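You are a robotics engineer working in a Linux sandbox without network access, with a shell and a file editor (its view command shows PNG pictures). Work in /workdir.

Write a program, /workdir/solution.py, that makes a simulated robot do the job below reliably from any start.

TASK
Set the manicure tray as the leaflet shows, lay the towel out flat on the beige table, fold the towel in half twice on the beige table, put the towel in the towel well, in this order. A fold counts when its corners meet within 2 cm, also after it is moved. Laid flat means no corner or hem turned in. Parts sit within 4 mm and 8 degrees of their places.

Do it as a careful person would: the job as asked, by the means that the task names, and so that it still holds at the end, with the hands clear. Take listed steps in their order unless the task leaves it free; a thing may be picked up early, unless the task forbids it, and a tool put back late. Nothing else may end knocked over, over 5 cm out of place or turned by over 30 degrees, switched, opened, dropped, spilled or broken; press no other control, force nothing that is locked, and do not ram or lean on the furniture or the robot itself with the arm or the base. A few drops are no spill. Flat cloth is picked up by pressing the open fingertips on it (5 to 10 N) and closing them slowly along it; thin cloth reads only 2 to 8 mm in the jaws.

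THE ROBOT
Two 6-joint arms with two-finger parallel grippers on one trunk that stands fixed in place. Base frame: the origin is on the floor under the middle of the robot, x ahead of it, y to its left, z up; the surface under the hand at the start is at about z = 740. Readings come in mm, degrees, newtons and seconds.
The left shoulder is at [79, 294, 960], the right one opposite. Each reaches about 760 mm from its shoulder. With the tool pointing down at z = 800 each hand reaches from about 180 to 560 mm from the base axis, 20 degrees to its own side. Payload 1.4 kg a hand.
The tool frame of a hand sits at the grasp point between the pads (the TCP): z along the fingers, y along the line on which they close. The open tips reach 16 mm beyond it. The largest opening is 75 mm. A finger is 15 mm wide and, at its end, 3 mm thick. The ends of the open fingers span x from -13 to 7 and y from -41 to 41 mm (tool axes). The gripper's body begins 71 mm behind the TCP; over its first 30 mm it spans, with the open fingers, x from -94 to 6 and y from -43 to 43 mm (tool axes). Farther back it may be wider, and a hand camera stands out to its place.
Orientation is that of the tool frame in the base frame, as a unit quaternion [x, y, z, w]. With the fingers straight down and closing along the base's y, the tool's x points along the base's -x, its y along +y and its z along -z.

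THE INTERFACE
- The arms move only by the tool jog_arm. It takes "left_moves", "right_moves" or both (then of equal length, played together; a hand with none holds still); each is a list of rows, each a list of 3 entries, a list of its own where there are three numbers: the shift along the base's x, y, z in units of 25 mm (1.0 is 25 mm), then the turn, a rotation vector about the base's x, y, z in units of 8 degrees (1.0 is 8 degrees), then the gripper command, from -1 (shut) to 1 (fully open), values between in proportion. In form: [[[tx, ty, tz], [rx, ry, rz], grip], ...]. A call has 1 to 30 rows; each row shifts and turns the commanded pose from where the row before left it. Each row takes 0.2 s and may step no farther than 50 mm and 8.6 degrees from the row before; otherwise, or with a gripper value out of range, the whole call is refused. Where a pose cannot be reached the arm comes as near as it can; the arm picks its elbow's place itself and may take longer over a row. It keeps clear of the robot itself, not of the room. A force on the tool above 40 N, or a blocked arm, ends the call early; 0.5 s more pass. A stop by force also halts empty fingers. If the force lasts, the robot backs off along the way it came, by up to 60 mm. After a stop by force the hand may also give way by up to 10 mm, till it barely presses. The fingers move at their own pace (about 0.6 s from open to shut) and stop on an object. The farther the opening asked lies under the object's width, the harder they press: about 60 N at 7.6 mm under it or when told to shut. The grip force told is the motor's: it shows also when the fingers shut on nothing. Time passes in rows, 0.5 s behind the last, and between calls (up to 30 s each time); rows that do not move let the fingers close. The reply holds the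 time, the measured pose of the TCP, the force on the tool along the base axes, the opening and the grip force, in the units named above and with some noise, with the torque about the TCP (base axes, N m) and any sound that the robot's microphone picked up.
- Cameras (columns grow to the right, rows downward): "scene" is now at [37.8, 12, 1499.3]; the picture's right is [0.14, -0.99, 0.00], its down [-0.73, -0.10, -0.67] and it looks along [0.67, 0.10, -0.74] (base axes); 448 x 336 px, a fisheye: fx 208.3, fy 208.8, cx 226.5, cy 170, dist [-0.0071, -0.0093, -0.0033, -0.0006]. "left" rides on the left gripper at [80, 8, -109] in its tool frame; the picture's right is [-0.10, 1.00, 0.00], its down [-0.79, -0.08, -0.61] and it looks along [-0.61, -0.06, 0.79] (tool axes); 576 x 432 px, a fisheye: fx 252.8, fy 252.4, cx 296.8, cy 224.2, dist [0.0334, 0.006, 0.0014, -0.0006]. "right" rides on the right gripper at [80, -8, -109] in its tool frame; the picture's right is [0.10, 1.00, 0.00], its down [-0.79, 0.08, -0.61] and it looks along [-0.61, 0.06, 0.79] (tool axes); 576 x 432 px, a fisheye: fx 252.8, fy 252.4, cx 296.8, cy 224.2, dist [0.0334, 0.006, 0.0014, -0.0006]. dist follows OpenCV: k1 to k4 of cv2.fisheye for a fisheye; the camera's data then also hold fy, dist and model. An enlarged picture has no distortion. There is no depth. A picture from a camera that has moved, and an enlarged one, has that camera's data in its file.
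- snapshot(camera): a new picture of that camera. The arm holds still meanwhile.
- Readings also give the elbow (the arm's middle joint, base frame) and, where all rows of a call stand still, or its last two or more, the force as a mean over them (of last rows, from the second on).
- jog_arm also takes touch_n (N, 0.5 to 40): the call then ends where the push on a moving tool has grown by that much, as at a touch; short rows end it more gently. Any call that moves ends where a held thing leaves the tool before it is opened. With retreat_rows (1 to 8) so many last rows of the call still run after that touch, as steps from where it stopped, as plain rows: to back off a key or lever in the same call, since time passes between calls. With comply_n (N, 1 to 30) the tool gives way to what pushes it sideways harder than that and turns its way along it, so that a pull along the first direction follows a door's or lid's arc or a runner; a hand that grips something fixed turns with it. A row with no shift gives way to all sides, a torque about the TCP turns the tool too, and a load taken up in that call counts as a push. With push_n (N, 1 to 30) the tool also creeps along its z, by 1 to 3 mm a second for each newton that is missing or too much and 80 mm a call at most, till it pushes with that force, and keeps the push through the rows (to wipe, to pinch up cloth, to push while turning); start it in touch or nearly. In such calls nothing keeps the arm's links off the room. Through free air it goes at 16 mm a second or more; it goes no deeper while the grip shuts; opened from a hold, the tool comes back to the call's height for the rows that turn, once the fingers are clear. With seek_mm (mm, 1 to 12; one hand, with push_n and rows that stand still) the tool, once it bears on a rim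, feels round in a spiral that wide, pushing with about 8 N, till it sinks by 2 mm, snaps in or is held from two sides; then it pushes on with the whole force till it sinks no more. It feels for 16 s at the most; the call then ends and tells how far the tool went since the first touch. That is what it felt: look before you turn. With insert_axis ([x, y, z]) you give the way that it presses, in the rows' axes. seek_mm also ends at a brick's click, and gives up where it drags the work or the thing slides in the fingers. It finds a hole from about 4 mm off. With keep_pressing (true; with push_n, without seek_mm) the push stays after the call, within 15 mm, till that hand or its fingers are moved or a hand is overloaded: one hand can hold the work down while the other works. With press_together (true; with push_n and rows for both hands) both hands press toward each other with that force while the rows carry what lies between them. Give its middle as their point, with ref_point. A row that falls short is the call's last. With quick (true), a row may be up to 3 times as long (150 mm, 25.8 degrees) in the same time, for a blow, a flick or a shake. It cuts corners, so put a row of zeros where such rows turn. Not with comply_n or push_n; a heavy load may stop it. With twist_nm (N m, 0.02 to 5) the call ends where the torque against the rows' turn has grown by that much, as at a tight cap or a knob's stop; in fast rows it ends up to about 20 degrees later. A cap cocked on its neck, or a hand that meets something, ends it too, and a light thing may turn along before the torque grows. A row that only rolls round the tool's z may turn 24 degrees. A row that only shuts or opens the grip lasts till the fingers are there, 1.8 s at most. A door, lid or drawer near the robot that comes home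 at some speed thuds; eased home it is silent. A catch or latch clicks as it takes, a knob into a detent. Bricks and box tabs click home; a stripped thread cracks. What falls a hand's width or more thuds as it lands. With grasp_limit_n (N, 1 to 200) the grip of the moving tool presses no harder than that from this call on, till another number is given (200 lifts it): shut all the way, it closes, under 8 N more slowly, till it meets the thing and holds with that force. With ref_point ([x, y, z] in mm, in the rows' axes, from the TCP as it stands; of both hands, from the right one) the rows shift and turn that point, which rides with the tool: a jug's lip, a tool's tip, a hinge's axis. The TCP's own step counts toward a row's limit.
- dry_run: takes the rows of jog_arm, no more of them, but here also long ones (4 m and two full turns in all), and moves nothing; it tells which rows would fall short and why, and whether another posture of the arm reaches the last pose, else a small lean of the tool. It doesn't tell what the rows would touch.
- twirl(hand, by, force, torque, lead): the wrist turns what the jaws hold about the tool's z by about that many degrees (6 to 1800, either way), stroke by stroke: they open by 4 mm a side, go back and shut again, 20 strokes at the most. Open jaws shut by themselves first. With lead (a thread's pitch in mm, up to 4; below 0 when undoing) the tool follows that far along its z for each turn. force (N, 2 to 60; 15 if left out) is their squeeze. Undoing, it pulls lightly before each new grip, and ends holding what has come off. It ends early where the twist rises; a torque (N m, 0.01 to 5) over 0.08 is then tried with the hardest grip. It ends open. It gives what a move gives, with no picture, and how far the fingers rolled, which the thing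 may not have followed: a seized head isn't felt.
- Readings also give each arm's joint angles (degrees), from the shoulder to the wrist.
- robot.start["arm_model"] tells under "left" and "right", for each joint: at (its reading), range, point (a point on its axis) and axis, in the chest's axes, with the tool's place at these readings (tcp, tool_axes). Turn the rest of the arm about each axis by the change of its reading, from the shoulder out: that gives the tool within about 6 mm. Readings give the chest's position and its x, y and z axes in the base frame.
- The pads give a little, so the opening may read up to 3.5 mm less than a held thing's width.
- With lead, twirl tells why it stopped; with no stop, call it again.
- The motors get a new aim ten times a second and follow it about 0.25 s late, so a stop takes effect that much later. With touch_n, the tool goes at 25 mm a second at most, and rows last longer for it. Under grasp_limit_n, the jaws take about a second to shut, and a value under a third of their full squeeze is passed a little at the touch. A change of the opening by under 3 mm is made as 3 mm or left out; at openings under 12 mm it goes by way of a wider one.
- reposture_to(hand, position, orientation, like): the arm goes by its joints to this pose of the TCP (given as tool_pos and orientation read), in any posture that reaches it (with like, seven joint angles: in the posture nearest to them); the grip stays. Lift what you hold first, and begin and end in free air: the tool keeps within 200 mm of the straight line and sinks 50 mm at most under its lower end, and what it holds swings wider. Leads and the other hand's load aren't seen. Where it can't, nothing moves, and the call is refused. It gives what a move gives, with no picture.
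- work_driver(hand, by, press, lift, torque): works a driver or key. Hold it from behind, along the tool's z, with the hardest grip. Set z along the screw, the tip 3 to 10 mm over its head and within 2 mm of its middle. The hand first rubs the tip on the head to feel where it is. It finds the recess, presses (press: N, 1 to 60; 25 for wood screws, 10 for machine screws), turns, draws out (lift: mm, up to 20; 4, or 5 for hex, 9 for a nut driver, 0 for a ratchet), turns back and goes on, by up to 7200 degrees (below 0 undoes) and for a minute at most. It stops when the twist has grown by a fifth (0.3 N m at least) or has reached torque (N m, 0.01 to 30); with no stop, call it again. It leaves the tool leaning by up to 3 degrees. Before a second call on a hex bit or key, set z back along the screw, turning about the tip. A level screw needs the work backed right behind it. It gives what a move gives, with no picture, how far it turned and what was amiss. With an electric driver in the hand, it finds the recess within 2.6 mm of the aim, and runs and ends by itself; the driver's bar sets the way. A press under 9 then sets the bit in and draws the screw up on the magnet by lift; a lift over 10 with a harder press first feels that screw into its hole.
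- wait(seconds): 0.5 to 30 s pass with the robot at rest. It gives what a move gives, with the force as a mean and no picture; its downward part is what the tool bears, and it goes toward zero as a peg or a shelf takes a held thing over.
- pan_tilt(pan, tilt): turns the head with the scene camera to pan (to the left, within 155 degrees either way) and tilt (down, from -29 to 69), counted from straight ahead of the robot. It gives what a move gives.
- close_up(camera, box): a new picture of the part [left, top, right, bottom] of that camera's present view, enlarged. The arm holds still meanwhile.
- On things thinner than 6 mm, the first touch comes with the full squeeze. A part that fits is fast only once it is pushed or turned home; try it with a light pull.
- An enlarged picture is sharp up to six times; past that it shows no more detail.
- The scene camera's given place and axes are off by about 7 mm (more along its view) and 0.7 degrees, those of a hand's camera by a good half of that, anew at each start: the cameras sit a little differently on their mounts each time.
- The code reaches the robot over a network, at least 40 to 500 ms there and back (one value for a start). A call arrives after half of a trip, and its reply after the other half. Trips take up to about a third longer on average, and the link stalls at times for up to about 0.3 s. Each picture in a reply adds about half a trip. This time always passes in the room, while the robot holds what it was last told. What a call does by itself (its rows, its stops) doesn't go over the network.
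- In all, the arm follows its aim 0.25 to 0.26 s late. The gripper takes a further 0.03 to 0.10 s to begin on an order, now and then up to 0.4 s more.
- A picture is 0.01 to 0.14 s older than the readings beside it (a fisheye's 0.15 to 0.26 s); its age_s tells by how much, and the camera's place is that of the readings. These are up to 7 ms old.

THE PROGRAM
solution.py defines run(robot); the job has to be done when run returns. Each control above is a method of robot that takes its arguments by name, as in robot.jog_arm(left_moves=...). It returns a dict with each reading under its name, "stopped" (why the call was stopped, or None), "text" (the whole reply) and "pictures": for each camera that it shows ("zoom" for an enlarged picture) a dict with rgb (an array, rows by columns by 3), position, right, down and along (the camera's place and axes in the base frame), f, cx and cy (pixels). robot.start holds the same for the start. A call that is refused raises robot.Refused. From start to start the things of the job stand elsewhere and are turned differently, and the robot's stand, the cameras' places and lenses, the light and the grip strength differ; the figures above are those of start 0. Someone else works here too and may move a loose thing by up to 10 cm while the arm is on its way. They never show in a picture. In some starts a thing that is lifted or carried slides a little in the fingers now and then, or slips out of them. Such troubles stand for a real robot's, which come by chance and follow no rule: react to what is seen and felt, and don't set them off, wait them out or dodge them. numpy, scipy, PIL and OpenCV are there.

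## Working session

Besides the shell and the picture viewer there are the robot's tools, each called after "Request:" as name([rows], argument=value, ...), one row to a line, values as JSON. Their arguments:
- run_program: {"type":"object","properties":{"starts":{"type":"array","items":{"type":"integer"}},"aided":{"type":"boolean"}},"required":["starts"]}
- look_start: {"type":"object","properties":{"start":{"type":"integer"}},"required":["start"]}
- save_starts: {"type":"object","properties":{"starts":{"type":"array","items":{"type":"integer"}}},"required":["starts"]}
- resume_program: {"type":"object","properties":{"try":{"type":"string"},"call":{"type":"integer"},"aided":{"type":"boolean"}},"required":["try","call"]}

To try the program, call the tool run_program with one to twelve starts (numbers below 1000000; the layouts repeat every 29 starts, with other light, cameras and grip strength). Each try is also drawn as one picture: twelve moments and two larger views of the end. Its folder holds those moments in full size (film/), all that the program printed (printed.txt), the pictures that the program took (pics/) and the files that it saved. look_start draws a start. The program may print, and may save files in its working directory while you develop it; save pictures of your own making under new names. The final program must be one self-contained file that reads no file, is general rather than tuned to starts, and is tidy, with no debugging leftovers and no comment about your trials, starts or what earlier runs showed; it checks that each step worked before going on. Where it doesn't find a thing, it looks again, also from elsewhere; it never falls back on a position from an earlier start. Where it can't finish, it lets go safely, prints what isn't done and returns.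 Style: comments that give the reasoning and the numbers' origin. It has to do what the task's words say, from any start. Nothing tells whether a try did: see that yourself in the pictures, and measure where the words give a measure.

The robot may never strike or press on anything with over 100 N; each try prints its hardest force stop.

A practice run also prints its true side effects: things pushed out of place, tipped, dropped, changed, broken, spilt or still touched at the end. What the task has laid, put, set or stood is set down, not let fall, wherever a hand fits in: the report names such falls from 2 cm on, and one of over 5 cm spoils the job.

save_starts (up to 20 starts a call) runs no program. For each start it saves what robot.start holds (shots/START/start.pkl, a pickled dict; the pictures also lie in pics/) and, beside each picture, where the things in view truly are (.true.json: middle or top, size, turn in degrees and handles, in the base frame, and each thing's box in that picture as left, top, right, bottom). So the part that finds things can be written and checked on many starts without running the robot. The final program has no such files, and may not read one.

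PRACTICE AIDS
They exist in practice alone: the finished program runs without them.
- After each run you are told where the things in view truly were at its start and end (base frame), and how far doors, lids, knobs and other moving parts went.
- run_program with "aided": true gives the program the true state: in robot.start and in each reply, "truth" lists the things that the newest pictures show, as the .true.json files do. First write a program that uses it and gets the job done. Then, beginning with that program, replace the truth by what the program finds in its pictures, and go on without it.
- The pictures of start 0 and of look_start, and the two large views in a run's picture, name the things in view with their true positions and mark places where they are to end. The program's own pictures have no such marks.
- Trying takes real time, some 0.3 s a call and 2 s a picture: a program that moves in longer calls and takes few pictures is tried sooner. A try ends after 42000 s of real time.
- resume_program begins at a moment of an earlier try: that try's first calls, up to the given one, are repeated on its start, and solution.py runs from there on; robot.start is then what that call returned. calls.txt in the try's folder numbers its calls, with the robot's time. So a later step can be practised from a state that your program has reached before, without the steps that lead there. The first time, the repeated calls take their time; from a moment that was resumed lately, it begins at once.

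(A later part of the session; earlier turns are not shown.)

```bash
cd /workdir && cat src/g_rig.py src/d_tray.py src/c_edges.py
```

```text
def tray_pose(place):
    """Axes and origin of the tray from its x, y and turn."""
    return rz(place[2]), np.array([place[0], place[1], TABLE_Z])


def fit_tray(view, place, filled=(), search=0.0):
    R, p = tray_pose(place)
    fit = TrayFit(view, view.R.T @ R, view.R.T @ (p - view.p), filled)
    return (fit.search(search) if search else fit).refine()


def tray_place(fit):
    """The x, y and turn of the tray that a fit stands for."""
    R, p = fit.view.R @ fit.R, fit.view.p + fit.view.R @ fit.t
    return np.array([p[0], p[1], math.degrees(math.atan2(R[1, 0], R[0, 0]))])


class Plan:
    """A picture redrawn from straight above, true for things at height z."""

    def __init__(self, view, low, high, z, mm=1.0):
        self.low, self.mm = np.array(low, float), mm
        x, y = np.meshgrid(np.arange(low[0], high[0], mm), np.arange(low[1], high[1], mm))
        self.xy = np.dstack([x, y])
        px = view.project(np.dstack([x, y, np.full_like(x, z)]))
        self.seen = view.inside(px)
        self.rgb = cv2.remap(view.rgb, px.astype(np.float32), None, cv2.INTER_LINEAR)

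    def to_mm(self, px):
        return self.low + np.asarray(px, float) * self.mm

    def to_px(self, xy):
        return (np.asarray(xy, float)[..., :2] - self.low) / self.mm


class Rig:
    """Both arms and the head camera, brought to one frame by pictures of the tray."""

    def __init__(self, robot):
        self.robot = robot
        self.arms = {hand: Arm(robot, hand) for hand in SIDE}
        self.head_fix = np.zeros(3), np.eye(3)
        self.tray = None
        self.wide = None
        self.room = Room(self.arms)
        self.front = self.side = None

    def rest_joints(self, hand):
        """Raised and drawn back, where the arm hides nothing from the head camera."""
        return np.array([0.0, -45.0, 5.0, -35.0, 0.0, 0.0])

    def _head_view(self, pic):
        view = View(pic)
        view.p, view.R = view.p + view.R @ self.head_fix[0], view.R @ self.head_fix[1]
        return view

    def overview(self):
        self.wide = self._head_view(self.robot.snapshot(camera="scene")["pictures"]["scene"])
        return self.wide

    def close_view(self, points, border=4):
        box = box_around(self.wide, points, border, 74)
        return self._head_view(self.robot.close_up(camera="scene", box=box)["pictures"]["zoom"])

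    def table_colour(self):
        """Log colour of the bare table: the commonest colour in front of the robot."""
        plan = Plan(self.wide, (270, -600), (600, 400), TABLE_Z, 6.0)
        colours = log_colour(plan.rgb[plan.seen])
        chroma = colours[:, :2] - colours[:, 1:]
        near = np.linalg.norm(chroma[::10, None] - chroma[None], axis=2) < 0.05
        return np.median(colours[near[near.sum(1).argmax()]], 0)

    def tray_corners(self, place=None):
        R, p = tray_pose(self.tray if place is None else place)
        return np.array([[a * TRAY_HALF[0], b * TRAY_HALF[1], TRAY_TOP]
                         for a, b in ((-1, -1), (1, -1), (1, 1), (-1, 1))]) @ R.T + p

    def find_tray(self, filled=()):
        """Finds the tray anywhere on the table from the head; returns its fit."""
        self.overview()
        plan = Plan(self.wide, (150, -500), (800, 450), TABLE_Z + TRAY_TOP, 4.0)
        c = log_colour(plan.rgb) - self.table_colour()
        # Wood is 0.33 warmer than the table; everything else here is cooler or far redder.
        wood = (np.abs(warmth(c) - 0.42) < 0.25) & (np.abs(c[..., 0] - c[..., 1] - 0.15) < 0.2)
        wood = wood.astype(np.float32)
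        grid = np.dstack(np.meshgrid(np.arange(-55, 56), np.arange(-55, 56))) * plan.mm
        best = -1e9
        for turn in range(0, 180, 3):
            beyond = (np.abs(grid @ rz(turn)[:2, :2]) - TRAY_HALF).max(2)
            score = cv2.filter2D(wood, -1, (beyond < 0) - 1.0 * ((beyond > 4) & (beyond < 24)))
            if score.max() > best:
                best = score.max()
                place = np.r_[plan.to_mm(np.unravel_index(score.argmax(), score.shape)[::-1]), turn]
        view = self.close_view(self.tray_corners(place))
        fits = [fit_tray(view, place + [0, 0, flip + d], filled).refine((14, 9, 6, 4, 3, 2, 2))
                for flip in (0, 180) for d in (-3, 0, 3)]
        fit = max(fits, key=lambda f: f.count)
        if fit.share < 0.55 or fit.count < 180:
            raise Trouble("the tray is not in view")
        return fit

    def find_table(self):
        """Finds the table's front and left edges, and with them the wall and the window sill.

        The wall stands 15 mm behind the left edge; the sill juts out by 50 mm."""
        view = self.close_view(np.array([[150.0, 100.0, TABLE_Z], [150.0, 620.0, TABLE_Z], [750.0, 620.0, TABLE_Z]]))
        plan = Plan(view, (120, 120), (700, 660), TABLE_Z, 2.0)
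        c = cv2.GaussianBlur(log_colour(plan.rgb), (0, 0), 0.8)
        x, y = plan.xy[0, :, 0], plan.xy[:, 0, 1]
        # The grey wall is about 0.25 cooler than the table.
        cooler = np.median(warmth(c[:-8, x > 300]) - warmth(c[8:, x > 300]), 1) * (y[4:-4] > 340)
        if cooler.max() < 0.08:
            raise Trouble("the table's edge is not in view")
        self.side = float(y[4:-4][cooler > 0.9 * cooler.max()].mean()) - 4
        # In front, the table's rim is the last step from dark to light; beyond it only shadows vary.
        light = c[y < self.side - 20].mean(2)
        lighter = np.percentile(light[:, 6:] - light[:, :-6], 35, axis=0) * (x[3:-3] < 340)
        peaks = (lighter == ndimage.maximum_filter1d(lighter, 7)) & (lighter > min(0.15, 0.9 * lighter.max()))
        self.front = float(x[3:-3][peaks].max())
        self.room.solids["wall"] = upright_box([-600, self.side + 12, 0], [1500, self.side + 500, 2500])
        self.room.solids["sill"] = upright_box([-600, self.side - 38, 985], [self.front + 200, self.side + 500, 1035])

    def set_tray(self, place):
        self.tray = place
        R, p = tray_pose(place)
        self.room.solids["tray"] = Solid(p, R, np.r_[TRAY_HALF, TRAY_TOP])

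    def survey_poses(self, hand):
        """Varied poses, well above everything, from which the hand camera sees the tray."""
        rng, side, found = np.random.default_rng(0), SIDE[hand], []
        for _ in range(900):
            p = np.array([rng.uniform(230, 480), self.tray[1] + side * rng.uniform(-40, 260), rng.uniform(915, 960)])
            heading = math.degrees(math.atan2(p[1] - 300 * side, p[0] - 60))
            R = tool_R(heading, rng.uniform(-15, 30), rng.uniform(-20, 20)) @ rz(rng.uniform(-90, 90))
            mount_p, mount_R = self.arms[hand].mount
            eye = p + R @ mount_p
            seen = (self.tray_corners() - eye) @ R @ mount_R
            # In the camera's axes the gripper hides what lies below the picture's middle.
            across, down = np.degrees(np.arctan2(seen[:, :2], seen[:, 2:])).T
            if (joint_margin(inverse(hand, p, R)) > 6 and eye[2] > 960 and max(eye[1], p[1], (p - R @ TCP_FROM_WRIST)[1]) < 300 and np.abs(across).max() < 62
                    and down.min() > -52 and down.mean() < -8):
                found.append(inverse(hand, p, R))
        found = [q for q, gap in zip(found, self.room.gaps(self.arms[hand], found, 75.0) if found else ()) if gap > 35]
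        if len(found) < 12:
            raise Trouble("the tray cannot be seen from the %s hand" % hand)
        found, chosen = np.array(found), [0]
        scaled = found / found.std(0)
        while len(chosen) < 12:
            chosen.append(int(np.linalg.norm(scaled[:, None] - scaled[chosen], axis=2).min(1).argmax()))
        tour, left = [self.arms[hand].joints()], [found[i] for i in chosen]
        while left:
            tour.append(left.pop(int(np.argmin([np.linalg.norm(q - tour[-1]) for q in left]))))
        return tour[1:]

    def _solve(self, samples):
        """Least squares for the tray's place and both arms' corrections."""
        hands, n = list(SIDE), len(CORRECTION_START)

        def misfit(x):
            tray_R, tray_p = tray_pose(x[:3])
            out = [(x[:3] - self.tray) / [15.0, 15.0, 1.5]]
            fixes = {hand: x[3 + i * n:3 + (i + 1) * n] for i, hand in enumerate(hands)}
            feet = {hand: footing(hand, fixes[hand]) for hand in hands}
            out += [(fix - CORRECTION_START) / CORRECTION_SPREAD for fix in fixes.values()]
            for hand, q, lean, fit_R, fit_t in samples:
                p, R = forward(hand, corrected_joints(q, lean, fixes[hand]))
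                foot_R, foot_t = feet[hand]
                p, R = foot_R @ p + foot_t, foot_R @ R
                mount_p, mount_R = self.arms[hand].camera_in_tool(fixes[hand])
                seen_R = tray_R @ fit_R.T @ mount_R.T
                seen_p = tray_p - tray_R @ fit_R.T @ fit_t - seen_R @ mount_p
                # One picture tells the tool's pose to about 0.6 mm and 0.12 degrees.
                turn = seen_R @ R.T
                out += [(p - seen_p) / 0.6, np.degrees((turn - turn.T)[[2, 0, 1], [1, 2, 0]] / 2) / 0.12]
            return np.concatenate(out)

        start = np.concatenate([self.tray] + [self.arms[hand].fix for hand in hands])
        result = optimize.least_squares(misfit, start, loss="soft_l1", f_scale=2.0, max_nfev=25, x_scale="jac")
        self.tray = result.x[:3]
        for i, hand in enumerate(hands):
            self.arms[hand].set_fix(result.x[3 + i * n:3 + (i + 1) * n])
        return 0.6 * np.linalg.norm(result.fun[3 + 2 * n:].reshape(-1, 6)[:, :3], axis=1)

    def _fix_head(self, fit):
        """Shifts and turns the head camera on its mount so that it sees the tray where it is."""
        view = fit.view
        R, p = tray_pose(self.tray)
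        given_R, given_t = view.R.T @ R, view.R.T @ (p - view.p)
        turn = rotvec(fit.R @ given_R.T)
        seen = np.r_[fit.t - rot(turn) @ given_t, turn]
        # The mount is off by about 7 mm and 0.7 degrees; edges err together, hence the 0.1.
        prior = np.diag([1 / 7.0 ** 2] * 3 + [1 / 0.012 ** 2] * 3)
        d = np.linalg.solve(0.1 * fit.info + prior, 0.1 * fit.info @ seen)
        shift, turn = -rot(d[3:]).T @ d[:3], rot(d[3:]).T
        self.head_fix = self.head_fix[0] + self.head_fix[1] @ shift, self.head_fix[1] @ turn

    def go_rest(self, hand):
        if np.abs(self.arms[hand].joints() - self.rest_joints(hand)).max() > 5:
            self.room.travel(self.arms[hand], self.rest_joints(hand), step=45.0)

    def rest_both(self):
        """The right arm goes first, as it may pen the left one in at the wall; else the other way round."""
        try:
            self.go_rest("right")
        except Trouble:
            self.go_rest("left")
            self.go_rest("right")
        self.go_rest("left")

    def calibrate(self):
        self.robot.pan_tilt(pan=0, tilt=60)
        self.rest_both()
        for _ in range(3):
            before = self.tray = tray_place(self.find_tray())
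            samples = []
            for hand, arm in self.arms.items():
                for q in self.survey_poses(hand):
                    try:
                        self.room.travel(arm, q)
                    except Trouble:
                        continue
                    arm.jaws(75, rows=2)
                    fit = fit_tray(arm.look(), before, search=7.0)
                    if fit.share > 0.65 and fit.count > 170:
                        samples.append((hand, arm.q, arm.lean, fit.R, fit.t))
                self.go_rest(hand)
            fit = self.find_tray()
            moved = np.abs(wrap(tray_place(fit) - before)) > [3.0, 3.0, 0.7]
            enough = all(sum(s[0] == hand for s in samples) >= 6 for hand in SIDE)
            if enough and not moved.any():
                misses = self._solve(samples)
                self.samples = samples
                self._fix_head(fit)
                print("DBG calib", len(samples), np.round(misses, 1), self.tray, before)
                self.overview()
                self.set_tray(self.tray)
                self.find_table()
                return
        raise Trouble("the cameras could not be set against the tray")


# The tray in its own axes (origin on the table under its middle, the holes
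# toward +y), measured in rectified close-ups: x, y, half width, half length
# (None for a round hole). Which part goes where is the leaflet's "from above".
TRAY_HALF = np.array([115.0, 155.0])
TRAY_TOP, TRAY_FLOOR = 24.0, 6.0
WELL_CENTRE, WELL_HALF = np.array([0.0, -62.0]), np.array([109.0, 87.0])
HOLES = {
    "lotion": (-82.0, 122.0, 19.0, None), "cleanser": (-18.0, 122.0, 16.0, None),
    "block": (38.0, 122.0, 13.7, 13.7), "file": (90.0, 122.0, 9.2, 3.2),
    "cup": (-76.0, 60.0, 24.5, None), "jar": (-10.0, 60.0, 21.0, None),
    "pot": (46.0, 60.0, 14.8, None), "pusher": (94.0, 60.0, 7.0, None)}


def outline(x, y, a, b, gap=4.0):
    """Points on a circle or a rectangle, with their outward directions."""
    if b is None:
        t = np.linspace(0, 2 * np.pi, int(2 * np.pi * a / gap) + 6, endpoint=False)
        n = np.stack([np.cos(t), np.sin(t)], 1)
        return np.array([x, y]) + a * n, n
    pts, out = [], []
    for nx, ny in ((1, 0), (-1, 0), (0, 1), (0, -1)):
        half = b if nx else a
        k = int(2 * half / gap) + 1
        s = (np.arange(k) + 0.5) / k * 2 * (half - 1) - (half - 1)
        pts.append(np.array([x + nx * a, y + ny * b]) + s[:, None] * [abs(ny), abs(nx)])
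        out.append(np.tile([nx, ny], (k, 1)))
    return np.vstack(pts), np.vstack(out).astype(float)


def tray_edges(eye, filled=()):
    """Edge points of the tray seen from eye (tray axes), outward directions, and
    whether each is on the outside (wood against table) or a rim (dark against lit)."""
    shapes = [outline(*h) for name, h in HOLES.items() if name not in filled]
    shapes.append(outline(*WELL_CENTRE, *WELL_HALF, gap=8.0))
    rims = sum(len(p) for p, _ in shapes)
    shapes.append(outline(0.0, 0.0, *TRAY_HALF, gap=8.0))
    p, n = np.vstack([p for p, _ in shapes]), np.vstack([n for _, n in shapes])
    outside = np.arange(len(p)) >= rims
    wall_in_view = outside & (((eye[:2] - p) * n).sum(1) > 0)
    return np.c_[p, np.where(wall_in_view, 0.0, TRAY_TOP)], np.c_[n, np.zeros(len(n))], outside


def warmth(log_rgb):
    return log_rgb[..., 0] - log_rgb[..., 2]


class TrayFit:
    """Pose of the tray in a camera's axes (X = R @ P + t), fitted to its edges."""

    def __init__(self, view, R, t, filled=()):
        self.view, self.R, self.t, self.filled = view, R, t, filled
        self.image = cv2.GaussianBlur(log_colour(view.rgb), (0, 0), 0.6)
        top = np.array([[x, y, TRAY_TOP] for x in range(-100, 101, 10) for y in (-110, -60, -10, 92)])
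        px = view.pixels(top @ R.T + t)
        colours = sample(self.image, px[view.inside(px)]) if view.inside(px).any() else np.zeros((1, 3))
        self.wood = np.percentile(warmth(colours), 70)
        self.share, self.count, self.info, self.rms = 0.0, 0, np.zeros((6, 6)), 9.0

    def _edges(self):
        P, N, outside = tray_edges(-self.R.T @ self.t, self.filled)
        X = P @ self.R.T + self.t
        px, n = edge_normals(self.view, X, np.cross(N, UP) @ self.R.T, N @ self.R.T)
        ok = self.view.inside(px, 4) & (X[:, 2] > 0.45 * np.linalg.norm(X, axis=1))
        return P[ok], X[ok], px[ok], n[ok], outside[ok]

    def _scores(self, px, n, outside, reach, width=2):
        s, c = profiles(self.image, px, n, reach + width * 0.5 + 0.5)
        inner, outer = c[:, :-2 * width], c[:, 2 * width:]
        d = outer - inner
        wood_in = warmth(inner) > self.wood - 0.27
        wood_out = warmth(outer) > self.wood - 0.27
        lit = outer.mean(2) > 3.6
        # Steps of plain brightness: those of its logarithm peak on an edge's dark side.
        light = np.exp(c.mean(2))
        step = (light[:, 2 * width:] - light[:, :-2 * width]) / light.mean(1, keepdims=True)
        rim = step * (wood_in & wood_out & lit)
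        side = np.minimum(-1.5 * warmth(d), 1.0) * (wood_in & lit & (np.abs(outer[..., 1] - outer[..., 0] + 0.1) < 0.25))
        return s[width:-width], np.where(outside[:, None], side, rim), wood_in | wood_out

    def search(self, degrees):
        """Coarse start: try turns of the camera, which is what the arm's readings miss most."""
        P, X, px, n, outside = self._edges()
        if len(P) < 30:
            return self
        blur = cv2.GaussianBlur(self.image, (0, 0), 2.0 * self.view.f[0] / 250)
        wood = cv2.erode((warmth(self.image) > self.wood - 0.45).astype(np.float32), np.ones((5, 5)))
        maps = [blur.mean(2), -1.5 * warmth(blur)]
        grad = [np.dstack([cv2.Sobel(m, cv2.CV_32F, 1, 0), cv2.Sobel(m, cv2.CV_32F, 0, 1)]) for m in maps]
        grad[0] *= wood[..., None]
        steps = np.arange(-degrees, degrees + 0.1, 0.75)
        best = -1e9
        for roll in np.arange(-degrees, degrees + 0.1, 2.0):
            turns = np.array([rz(roll) @ rx(a) @ ry(b) for a in steps for b in steps])
            q = self.view.pixels(np.einsum("kij,nj->kni", turns, X[::2]))
            g = np.where(outside[::2, None], sample(grad[1], q), sample(grad[0], q))
            score = (np.clip((g * n[::2]).sum(2), -0.1, 0.4) * self.view.inside(q)).sum(1)
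            if score.max() > best:
                best, turn = score.max(), turns[score.argmax()]
        self.R, self.t = turn @ self.R, turn @ self.t
        return self

    def refine(self, reaches=(9, 6, 4, 3, 2, 2)):
        # The prior is weak (30 mm, 6 degrees); it only holds what the edges leave open.
        prior = np.diag([1 / 30.0 ** 2] * 3 + [1 / 0.1 ** 2] * 3)
        moved = np.zeros(6)
        for reach in reaches:
            P, X, px, n, outside = self._edges()
            if len(P) < 30:
                return self
            s, score, woody = self._scores(px, n, outside, reach)
            off, strength = best_peaks(s, score * np.exp(-0.3 * (s / reach) ** 2))
            ok = strength > 0.07
            if ok.sum() < 25:
                return self
            J = pose_jacobian(self.view, X, n, np.zeros(3))
            w = np.clip(strength[ok] / 0.25, 0, 1) * np.where(outside[ok], 0.5, 1.0)
            d, H, e = robust_step(J[ok], off[ok], w, prior, moved, max(1.0, reach / 2))
            moved += d
            self.R, self.t = rot(d[3:]) @ self.R, rot(d[3:]) @ self.t + d[:3]
        good = np.abs(e) < 1.0
        self.count, self.info = int(good.sum()), H
        self.share = self.count / max(1, woody.any(1).sum())
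        self.rms = float(np.sqrt(np.mean(e[good] ** 2))) if good.any() else 9.0
        self.found = (P[ok], px[ok] + off[ok, None] * n[ok], n[ok], e, outside[ok])
        return self


def log_colour(rgb):
    """In log colour a change of light or of colour cast is only an offset."""
    return np.log(np.asarray(rgb, np.float32) + 6.0)


def sample(image, px):
    px = np.asarray(px, np.float32)
    flat = px.reshape(-1, 2)
    pad = -len(flat) % 256                     # cv2.remap takes no very long rows
    grid = np.vstack([flat, np.zeros((pad, 2), np.float32)]).reshape(-1, 256, 2)
    out = cv2.remap(image, grid, None, cv2.INTER_LINEAR, borderMode=cv2.BORDER_REPLICATE)
    return out.reshape(len(flat) + pad, -1)[:len(flat)].reshape(px.shape[:-1] + image.shape[2:])


def edge_normals(view, X, along, out):
    """Pixels and outward unit normals of edge points (all in the camera's axes)."""
    px = view.pixels(X)
    t = view.pixels(X + 0.3 * along) - px
    n = np.stack([t[:, 1], -t[:, 0]], 1)
    n /= np.linalg.norm(n, axis=1, keepdims=True) + 1e-9
    side = ((view.pixels(X + 0.3 * out) - px) * n).sum(1)
    return px, n * np.where(side < 0, -1, 1)[:, None]


def profiles(image, px, n, reach, step=0.5):
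    """Colour along each normal, averaged over three lines side by side."""
    s = np.arange(-reach, reach + 0.01, step)
    t = np.stack([-n[:, 1], n[:, 0]], 1)
    line = px[:, None] + s[None, :, None] * n[:, None]
    return s, sum(sample(image, line + k * t[:, None]) for k in (-1.0, 0.0, 1.0)) / 3


def best_peaks(s, score):
    """Place (finer than a step) and height of each row's highest inner peak."""
    peak = (score[:, 1:-1] >= score[:, :-2]) & (score[:, 1:-1] > score[:, 2:])
    k = np.where(peak, score[:, 1:-1], -1).argmax(1) + 1
    i = np.arange(len(k))
    a, b, c = score[i, k - 1], score[i, k], score[i, k + 1]
    shift = np.clip(0.5 * (a - c) / np.minimum(a - 2 * b + c, -1e-9), -0.5, 0.5)
    return s[k] + shift * (s[1] - s[0]), np.where(peak[i, k - 1], b, 0.0)


def robust_step(J, r, w, prior_info, prior_off, scale):
    """Gauss-Newton step with Cauchy weights, so that stray edges count little."""
    d = np.zeros(J.shape[1])
    for k in range(6):
        e = r - J @ d
        c = scale * (2.0 if k < 2 else 1.0)
        ww = w / (1 + (e / c) ** 2) ** 2
        H = J.T @ (J * ww[:, None])
        d = np.linalg.solve(H + prior_info, J.T @ (ww * r) - prior_info @ prior_off)
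    return d, H, r - J @ d


def pose_jacobian(view, X, n, centre):
    """Change of the edges along their normals for a small shift and a turn about centre."""
    px = view.pixels(X)
    g = np.stack([((view.pixels(X + 0.05 * e) - px) * n).sum(1) / 0.05 for e in np.eye(3)], 1)
    return np.hstack([g, np.cross(X - centre, g)])
```

```bash
cd /workdir && cat src/m_cloth.py src/n_towel.py
```

```text
CLOTH_Z = TABLE_Z + 4.0                         # the top of one layer
LAYER = 3.0                                     # one layer's thickness under a finger
HOLD = np.array([0.0, 0.0, 13.0])               # where pinched cloth leaves the fingers (tool axes)


def at(xy, z):
    return np.array([xy[0], xy[1], z], float)


def direction(v):
    return math.degrees(math.atan2(v[1], v[0]))


def left_of(v):
    return np.array([-v[1], v[0]])


def closing_along(way):
    """A cost for tool axes that do not stand level and close along this way."""
    return lambda R: (0.03 * math.degrees(math.asin(R[2, 1])) ** 2 + 0.01 * math.degrees(math.acos(np.clip(-R[2, 2], -1, 1))) ** 2
                      + 0.01 * wrap(direction(R[:, 1]) - direction(way), 180) ** 2)


def nearness(gaps):
    """Cost of coming near things; under 6 mm it outweighs all else."""
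    return 0.04 * np.clip(25 - gaps, 0, None) ** 2 + 1000 * (gaps < 6)


def strain(arm, joints):
    """Cost of coming near the joints' limits."""
    return 0.15 * np.clip(10 - np.array([arm.margin(q) for q in joints]), 0, None) ** 2


class Pinch:
    """Where the hand stands as it closes on cloth.

    On a heap (no layers given) both fingers close on xy. At a hem the inner finger
    pins the layers at xy while the outer one sweeps along the table and pushes them up."""

    def __init__(self, xy, inward, yaw, pitch, opening, layers):
        self.xy, self.inward, self.opening, self.layers = np.array(xy[:2]), inward, opening, layers
        self.R, self.edge, self.cost = tool_R(yaw, pitch), np.clip(0.6 * pitch - 3, -9, 6), 0.0

    def pose(self, width):
        width = max(width, 5.0 + 2 * LAYER * self.layers)
        turn = rot(np.cross(self.inward, UP) * math.asin(LAYER * self.layers / width))
        middle = at(self.xy, TABLE_Z + LAYER * max(self.layers, 1)) - turn @ self.inward * width / 2 * (self.layers > 0)
        return middle - turn @ self.R @ [self.edge, 0, TIP], turn @ self.R

    def hover(self):
        p, R = self.pose(self.opening)
        return p + 45 * UP, R


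class Carriage:
    """The postures in which an arm can hold cloth at each point of a way, and the best run through them."""

    def __init__(self, room, arm, points, last):
        self.layers = [(np.array([arm.joints()]), np.array([arm.pose()[1]]), None, None)]
        for point in points:
            options = [tool_R(arm.heading(point), pitch, roll) @ rz(spin) for pitch in (-20, -10, 0, 12, 25, 38, 50, 62, 75, 90)
                       for roll in (-30, -15, 0, 15, 30) for spin in range(-108, 109, 18)]
            options = [(arm.inverse(point - R @ HOLD, R), R) for R in options]
            options = [(q, R) for q, R in options if arm.margin(q) > 3]
            if not options:
                raise Trouble("the cloth cannot be carried so far")
            joints, axes = map(np.array, zip(*options))
            gaps, shapes = room.gaps_to_things(arm, joints, 10.0)
            self.layers.append((joints, axes, shapes, strain(arm, joints) + nearness(gaps)))
        if last is not None:
            self.layers[-1][3][:] += [last(R) for R in axes]

    def choose(self, others=None):
        """Picks tool axes that change little and keep clear of the other arm's shapes."""
        best, backs = np.zeros(1), []
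        for k, (joints, axes, shapes, cost) in enumerate(self.layers[1:]):
            cos = (np.einsum("aij,bij->ab", axes, self.layers[k][1]) - 1) / 2
            total = (best + 0.004 * np.degrees(np.arccos(np.clip(cos, -1, 1))) ** 2
                     + 0.001 * spatial.distance.cdist(joints, self.layers[k][0], "sqeuclidean"))
            best = total.min(1) + cost + (nearness(gaps_between(shapes, others[k])) if others else 0)
            backs.append(total.argmin(1))
        k, self.axes, self.shapes = best.argmin(), [], []
        for (_, axes, (centres, radii), _), back in zip(self.layers[:0:-1], backs[::-1]):
            self.axes.insert(0, axes[k])
            self.shapes.insert(0, (centres[:, k], radii))
            k = back[k]
        return best.min() < 1000


class ClothHands:
    """Pinching, carrying and letting go of cloth with one hand or both."""

    def __init__(self, rig):
        self.rig, self.room = rig, rig.room

    def pinches(self, arm, xy, inward, opening, layers=0, give=40):
        """The ways to pinch at xy, closing within give degrees of inward, the best first."""
        found = []
        for off in range(-give, give + 1, 10):
            way = rz(off) @ at(inward, 0)
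            for sense in (-90, 90):
                for pitch in (-30, -20, -10, 0, 10, 20, 30, 38, 44, 49):
                    pinch = Pinch(xy, way, direction(way) + sense, pitch, opening, layers)
                    joints = [arm.inverse(*pose) for pose in (pinch.hover(), pinch.pose(opening), pinch.pose(10.0))]
                    if min(arm.margin(q) for q in joints) > 2:
                        pinch.cost = 16 * (off / max(give, 1)) ** 2 + 0.012 * pitch ** 2 * (1.5 if pitch < 0 else 1)
                        found.append((pinch, joints))
        for k, width in enumerate((opening, opening, 10.0) if found else ()):
            joints = [f[1][k] for f in found]
            for (pinch, _), cost in zip(found, nearness(self.room.gaps(arm, joints, width)) + strain(arm, joints)):
                pinch.cost += cost / 3
        return sorted((pinch for pinch, _ in found if pinch.cost < 300), key=lambda pinch: pinch.cost)

    def take(self, arm, xy, inward, opening, layers=0, give=40):
        """Pinches the cloth; jaws that stay empty try once more, wider and deeper."""
        for more in (0.0, 9.0):
            ways = self.pinches(arm, xy + inward * more * (layers > 0), inward, min(opening + more, 75.0), layers, give)
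            for pinch in ways[:1] + ways[2::4][:3]:
                try:
                    route = self.room.route(arm, arm.inverse(*pinch.hover()), max(arm.opening, pinch.opening))
                except Trouble:
                    continue
                arm.swing(route, pinch.opening)
                break
            else:
                raise Trouble("the %s hand cannot get at the cloth" % arm.hand)
            if self.pinch(arm, pinch) > EMPTY + 0.5:
                return pinch
            self.let_go({arm: np.zeros(2)}, 30.0)
        raise Trouble("the %s hand got no cloth" % arm.hand)

    def pinch(self, arm, pinch, force=6.0):
        """Presses the open tips on the cloth and closes them slowly; returns what the jaws read."""
        p, R = pinch.pose(pinch.opening)
        arm.through([(p + 12 * UP, R)], step=12.0)
        arm.settle(p + 12 * UP, R, mm=1.5, tries=2)
        way = arm.commands(arm.solve(line([arm.pose(), (p, R)], 4.0)))
        push = arm.pressing([0, 0, -force])
        widths = list(np.arange(pinch.opening - 4, 4, -4.0)) + [0.0] * 3
        closing = arm.commands(arm.solve([pinch.pose(mm) for mm in widths]), arm.inverse(p, R))
        try:
            drive({arm: (way + [way[-1] + push * k for k in (0.5, 1, 1)] + [q + push for q in closing],
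                         [grip_for(mm) for mm in [pinch.opening] * (3 + len(way)) + widths])}, grasp_limit_n=200)
        except Trouble:
            if arm.opening >= EMPTY:
                raise
        return arm.opening

    def holding(self, arm):
        p, R = arm.pose()
        return p + R @ HOLD

    def carry(self, ways, step=20.0, last=None, still=2):
        """Takes the held cloth through points, {arm: points}, the hands in step with each other."""
        starts = {arm: self.holding(arm) for arm in ways}
        points = {arm: np.vstack([starts[arm], way]) for arm, way in ways.items()}
        length = np.max([np.linalg.norm(np.diff(p, axis=0), axis=1) for p in points.values()], 0)
        marks = np.concatenate([[0.0]] + [k + np.linspace(0, 1, int(mm / 110) + 2)[1:] for k, mm in enumerate(length)])
        points = {arm: np.array([np.interp(marks, np.arange(len(p)), c) for c in p.T]).T for arm, p in points.items()}
        runs = [Carriage(self.room, arm, points[arm][1:], last and last[arm]) for arm in ways]
        if len(runs) == 1:
            clear = runs[0].choose([self.room.other_arm(*ways)] * len(marks))
        else:
            # Each arm in turn makes the best of where the other has chosen to be.
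            runs[1].choose()
            for k in range(4):
                clear = runs[k % 2].choose(runs[1 - k % 2].shapes)
        if not clear:
            raise Trouble("no clear way to carry the cloth")
        axes = {arm: [arm.pose()[1]] + run.axes for arm, run in zip(ways, runs)}
        rows = np.max([[max(mm / step, deg / 6.0, 0.5) for mm, deg in map(pose_gap, list(zip(points[arm], axes[arm]))[:-1],
                                                                       list(zip(points[arm], axes[arm]))[1:])] for arm in ways], 0)
        ends = np.r_[0, np.cumsum(rows)]
        # Speed rises over the first three rows and falls over the last three, so that the cloth swings little.
        count = int(ends[-1]) + 4
        speed = np.minimum(1, np.minimum(np.arange(count) + 1, count - np.arange(count)) / 4)
        times = np.interp(np.cumsum(speed) / speed.sum() * ends[-1], ends, np.arange(len(ends)))
        plans = {}
        for arm in ways:
            keys = list(zip(points[arm], axes[arm]))
            poses = [between(keys[k], keys[k + 1], t - k) for t in times for k in [min(int(t), len(keys) - 2)]]
            commands = arm.commands(arm.solve([(p - R @ HOLD, R) for p, R in poses]))
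            plans[arm] = commands + commands[-1:] * still, [arm.grip] * (count + still)
        drive(plans)
        if min(arm.opening for arm in ways) < EMPTY:
            raise Trouble("the cloth slipped out")

    def let_go(self, ways, opening=50.0, wipe=30.0):
        """Opens with the inner finger at rest, then wipes the hem outward and rises; {arm: outward}."""
        plans = {}
        for arm, outward in ways.items():
            p, R = arm.pose()
            out = at(outward, 0)
            spread = (opening - arm.opening) / 2 * abs(R[:, 1] @ out)
            offsets = [out * spread * t for t in (0.2, 0.5, 0.8, 1, 1)] + [out * (spread + wipe * t) + 8 * UP for t in (0, 0.33, 0.66, 1)]
            offsets += [offsets[-1] + mm * UP for mm in (10, 25, 45)]
            joints = [arm.joints()]
            least = min(self.room.gaps(arm, joints, opening)[0] - 1, 12.0)
            for d in offsets:
                # Where a thing or a joint's limit is in the way, the hand only rises.
                here = arm.forward(joints[-1])[0]
                for q in (arm.inverse(p + d, R), arm.inverse(at(here, p[2] + d[2]), R), joints[-1]):
                    if arm.margin(q) > 0 and self.room.gaps(arm, [q], opening)[0] > least:
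                        break
                joints.append(q)
            widths = arm.opening + (opening - arm.opening) * np.minimum(1, np.arange(1, len(joints)) / 3.5)
            plans[arm] = arm.commands(joints[1:]), [grip_for(mm) for mm in widths]
        drive(plans)


TOWEL_LONG, TOWEL_SHORT = 335.0, 240.0
AHEAD, LEFT = np.array([1.0, 0.0]), np.array([0.0, 1.0])
DEPTH, INSET = 40.0, 15.0                       # a corner is pinned this far behind its hem and from its side


class Outline:
    """The towel's outline on the table, in mm, with its pointed places."""

    def __init__(self, points):
        self.points = points                    # 1 mm apart, anticlockwise
        self.area = abs(cv2.contourArea(points.astype(np.float32)))
        self.middle = points.mean(0)

    def angles(self, span):
        """The inner angle at each point between the points span mm before and after it."""
        back, on = np.roll(self.points, span, 0) - self.points, np.roll(self.points, -span, 0) - self.points
        return np.degrees(np.arctan2(on[:, 0] * back[:, 1] - on[:, 1] * back[:, 0], (on * back).sum(1))) % 360

    def tips(self):
        sharp = self.angles(6) + self.angles(10) + self.angles(18)
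        least = sharp == ndimage.minimum_filter1d(sharp, 41, mode="wrap")
        return [Tip(self, k) for k in np.nonzero(least & (self.angles(10) < 140))[0]]

    def farthest(self, xy):
        return Tip(self, np.linalg.norm(self.points - xy, axis=1).argmax())

    def stretch(self, first, last):
        """The points from one index on to another."""
        return self.points[np.arange(first, first + (last - first) % len(self.points) + 1) % len(self.points)]

    def rectangle(self):
        """Middle, the axis nearest to the base's x, and the sizes along and across it."""
        middle, sizes, turn = cv2.minAreaRect(self.points.astype(np.float32))
        swap = abs(wrap(turn, 180)) > 45
        return np.array(middle), rz(wrap(turn, 90))[:2, 0], np.array(sizes[::-1] if swap else sizes)


class Tip:
    """A pointed place on an outline. It is crisp if two straight hems meet there squarely."""

    def __init__(self, outline, index):
        self.index, self.xy = index, outline.points[index]
        before, after = outline.stretch(index - 45, index - 8), outline.stretch(index + 8, index + 45)
        self.inward = unit(unit(before[20] - self.xy) + unit(after[-21] - self.xy))
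        if self.inward @ left_of(after[0] - before[-1]) < 0:
            self.inward = -self.inward
        self.hems = ways = unit(before[:10].mean(0) - before[-10:].mean(0)), unit(after[-10:].mean(0) - after[:10].mean(0))
        self.angle = math.degrees(math.acos(np.clip(ways[0] @ ways[1], -1, 1)))
        blunt = max(abs((self.xy - side.mean(0)) @ left_of(way)) for side, way in zip((before, after), ways))
        self.crisp = abs(self.angle - 90) < 17 and blunt < 5


class Towel:
    def __init__(self, rig):
        self.rig, self.hands = rig, ClothHands(rig)
        self.left, self.right = rig.arms["left"], rig.arms["right"]

    def purple(self, rgb):
        c = log_colour(rgb) - self.rig.table_colour()
        return np.minimum(c[..., 2] - c[..., 1], 3 * (c[..., 0] - c[..., 1]) + 0.3)

    def look(self):
        rig = self.rig
        rig.rest_both()
        plan = Plan(rig.overview(), (100, -700), (950, 640), CLOTH_Z, 4.0)
        rough = self._largest(plan, 0.3)
        low, high = rough.min(0) - 25, rough.max(0) + 25
        view = rig.close_view(np.array([[x, y, CLOTH_Z] for x in (low[0], high[0]) for y in (low[1], high[1])]), 0)
        self.plan = Plan(view, low, high, CLOTH_Z - 1, 0.7)
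        ring = self._largest(self.plan, None)
        along = np.r_[0, np.cumsum(np.linalg.norm(np.diff(np.vstack([ring, ring[:1]]), axis=0), axis=1))]
        s = np.arange(0, along[-1], 1.0)
        return Outline(np.array([np.interp(s, along[:-1], c, period=along[-1]) for c in ring.T]).T)

    def _largest(self, plan, level):
        score = cv2.GaussianBlur(self.purple(plan.rgb) * plan.seen, (0, 0), 0.8)
        if level is None:
            level = 0.5 * np.median(score[score > 0.3])
        rings = cv2.findContours((score > level).astype(np.uint8), cv2.RETR_EXTERNAL, cv2.CHAIN_APPROX_NONE)[0]
        ring = max(rings, key=cv2.contourArea, default=None)
        if ring is None or cv2.contourArea(ring) * plan.mm ** 2 < 4000:
            raise Trouble("the towel is not in view")
        ring = ring[:, 0] if cv2.contourArea(ring, oriented=True) > 0 else ring[::-1, 0]
        return ndimage.gaussian_filter1d(plan.to_mm(ring), 1.2, axis=0, mode="wrap")

    def home(self):
        """Where the near right corner of the flat towel belongs: between the tray and the table's edge."""
        tray, x = self.rig.tray_corners()[:, 1].max(), max(self.rig.front + 28, 240)
        # The right hand pinches on the table up to 650 mm from its shoulder.
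        within = math.sqrt(650.0 ** 2 - (x + DEPTH - 60) ** 2) - 300 - INSET
        return np.array([x, tray + np.clip(min((self.rig.side - tray - TOWEL_SHORT) * 0.45, within - tray), 12, 40)])

    def reach(self, y, radius):
        """How far ahead the right hand gets at y, within this radius of its shoulder."""
        return 60.0 + math.sqrt(max(radius ** 2 - (y + 300.0) ** 2, 0.0))

    def is_flat(self, outline):
        sizes = np.sort(outline.rectangle()[2])
        return (sum(tip.crisp for tip in outline.tips()) == 4 and outline.area > 0.9 * sizes.prod()
                and (sizes > [TOWEL_SHORT - 10, TOWEL_LONG - 14]).all() and outline.area > 0.93 * TOWEL_LONG * TOWEL_SHORT)

    def near_edge(self, outline):
        """The right and left end of a short hem that faces the robot, or None."""
        found, tips = [], [tip for tip in outline.tips() if tip.angle < 125]
        for right in tips:
            for left in tips:
                span, hem = left.xy - right.xy, outline.stretch(left.index, right.index)
                length = np.linalg.norm(span)
                if 175 < length < TOWEL_SHORT + 22 and span[1] > 0.35 * length and len(hem) < length + 70:
                    bow = np.abs((hem - right.xy) @ left_of(span / length)).max()
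                    found.append((bow + abs(length - TOWEL_SHORT) / 2 + 15 * (2 - right.crisp - left.crisp), right, left))
        return min(found, key=lambda f: f[0])[1:] if found and min(f[0] for f in found) < 85 else None

    def take_tip(self, arm, tip, give=40):
        """A bunched corner is pinched from both sides, 28 mm behind its point."""
        return self.hands.take(arm, tip.xy + 28 * tip.inward, left_of(tip.inward), 48.0, 0, give)

    def take_edge(self, right, left):
        along = unit(left.xy - right.xy)
        inward = -left_of(along)
        for arm, tip, side in ((self.left, left, -along), (self.right, right, along)):
            if tip.crisp:
                self.hands.take(arm, tip.xy + DEPTH * inward + INSET * side, inward, DEPTH + 14, 1, 30)
            else:
                self.take_tip(arm, tip, 70)
        return TOWEL_SHORT - 2 * INSET - 2 - 10 * (2 - right.crisp - left.crisp)

    def carry_edge(self, span, way, step, settle=False, down=False):
        """Both hands, span apart, take the held hem through points given as (ahead of home, height)."""
        middle = self.home() + LEFT * TOWEL_SHORT / 2
        ways = {arm: [at(middle + [x, SIDE[arm.hand] * span / 2], TABLE_Z + z) for x, z in way] for arm in (self.right, self.left)}
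        self.hands.carry(ways, step, {arm: closing_along(AHEAD) for arm in ways} if down else None, 5 if settle else 2)

    def lift(self, height=60.0):
        return {arm: [self.hands.holding(arm) + height * UP] for arm in (self.right, self.left) if arm.grip < -0.9}

    def draw_out(self, outline):
        """Hangs the towel from one point and lays it toward the robot: its farthest corner trails."""
        arm, home = self.left, self.home()
        tips = sorted(outline.tips() + [outline.farthest(outline.middle)], key=lambda tip: -np.linalg.norm(tip.xy - outline.middle))
        if self.last == "draw_out":
            tips.insert(0, outline.farthest(home))
        tip = next((tip for tip in tips[:3] if self.hands.pinches(arm, tip.xy + 28 * tip.inward, left_of(tip.inward), 48.0)), None)
        if tip is None:
            self.hands.take(arm, outline.middle, LEFT, 60.0, 0, 90)
        else:
            self.take_tip(arm, tip)
        start, far = self.hands.holding(arm), np.array([min(home[0] + 520, 765), home[1] + 130])
        self.hands.carry({arm: [start + 60 * UP, at((start[:2] + far) / 2, 1080), at(far, 1160)]}, 28, still=4)
        end = home + [20, 25]
        self.hands.carry({arm: [at(far + (end - far) * 0.33, 1050), at(end + [25, 10], 775), at(end, 752)]}, 22, {arm: closing_along(LEFT)})
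        self.hands.let_go({arm: -AHEAD}, 40.0, 12.0)

    def lay_diagonal(self, near, far):
        """Held by two opposite corners, the towel hangs in two peaks; these are laid out to the left."""
        self.take_tip(self.right, near, 70)
        self.take_tip(self.left, far)
        first = self.home() + [20, 22]
        out = min(185.0, math.sqrt(730 ** 2 - (first[0] - 60) ** 2) - 300 - first[1], self.rig.side - 50 - first[1])
        ends = {self.right: first, self.left: first + 352 * AHEAD}
        self.hands.carry({arm: way + [at(ends[arm] + out * LEFT, 965)] for arm, way in self.lift().items()}, 22, still=3)
        self.hands.carry({arm: [at(xy, 795), at(xy, 754)] for arm, xy in ends.items()}, 16, {arm: closing_along(LEFT) for arm in ends})
        self.hands.let_go({self.right: -AHEAD, self.left: AHEAD}, 40.0, 12.0)

    def lay_toward(self, right, left):
        """Hangs the towel from a short hem and lays it toward the robot."""
        span, home, hang = self.take_edge(right, left), self.home(), TOWEL_LONG - DEPTH
        far = min(TOWEL_LONG + 35, self.reach(home[1] + INSET, 735) - home[0])
        self.hands.carry(self.lift(), 22)
        self.carry_edge(span, [(far / 2, hang + 35), (far, hang + 35)], 24, settle=True)
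        self.carry_edge(span, [(far - 50, hang - 15), (DEPTH + 15, 22), (DEPTH, 10)], 16, down=True)
        self.hands.let_go({self.right: -AHEAD, self.left: -AHEAD})

    def turn_over(self, right, left):
        """Hangs the towel from a short hem and lays it away from the robot: the free hem comes to lie near."""
        span, home, hang = self.take_edge(right, left), self.home(), TOWEL_LONG - DEPTH
        self.hands.carry(self.lift(), 22)
        self.carry_edge(span, [(0, hang + 45)], 24, settle=True)
        far, end = (min(hang, self.reach(home[1] + INSET, radius) - home[0]) for radius in (730, 675))
        self.carry_edge(span, [(50, hang - 15), (far, hang + 35 - far), (end, 16)], 16, down=True)
        self.hands.let_go({self.right: AHEAD, self.left: AHEAD}, 40.0, 0.0)

    def spread(self):
        """Looks and takes the step that the towel's outline allows, till it lies flat."""
        self.last = None
        for _ in range(16):
            outline = self.look()
            if self.is_flat(outline):
                return outline
            edge, near = self.near_edge(outline), outline.farthest(outline.farthest(self.home()).xy)
            far = outline.farthest(near.xy)
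            try:
                if edge and edge[0].crisp and edge[1].crisp and self.last != "lay_toward":
                    step, args = self.lay_toward, edge
                elif edge and self.last in ("lay_diagonal", "lay_toward"):
                    step, args = self.turn_over, edge
                elif self.last == "draw_out" and np.linalg.norm(far.xy - near.xy) > 370:
                    step, args = self.lay_diagonal, (near, far)
                else:
                    step, args = self.draw_out, (outline,)
                step(*args)
                self.last = step.__name__
            except Trouble as trouble:
                self.last = None
                self.put_down(trouble)
        raise Trouble("the towel would not lie flat")

    def put_down(self, trouble):
        """After a mishap: lowers what is still held on to the table, and lets go."""
        print("Towel:", trouble)
        held = [arm for arm in (self.right, self.left) if arm.grip < 0 and arm.opening >= EMPTY]
        for arm in (self.right, self.left):
            if arm not in held and arm.pose()[0][2] < 850:
                self.hands.let_go({arm: np.zeros(2)}, 40.0)
        if held and max(self.hands.holding(arm)[2] for arm in held) > TABLE_Z + 40:
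            for arm in (self.right, self.left):
                if arm not in held:
                    self.rig.go_rest(arm.hand)
            ends = {self.right: self.home() + [30, 25], self.left: self.home() + [130, 160]}
            self.hands.carry({arm: [at(ends[arm], max(self.hands.holding(arm)[2], 800)), at(ends[arm], 765)] for arm in held}, 20)
        if held:
            self.hands.let_go({arm: np.zeros(2) for arm in held}, 40.0)
```

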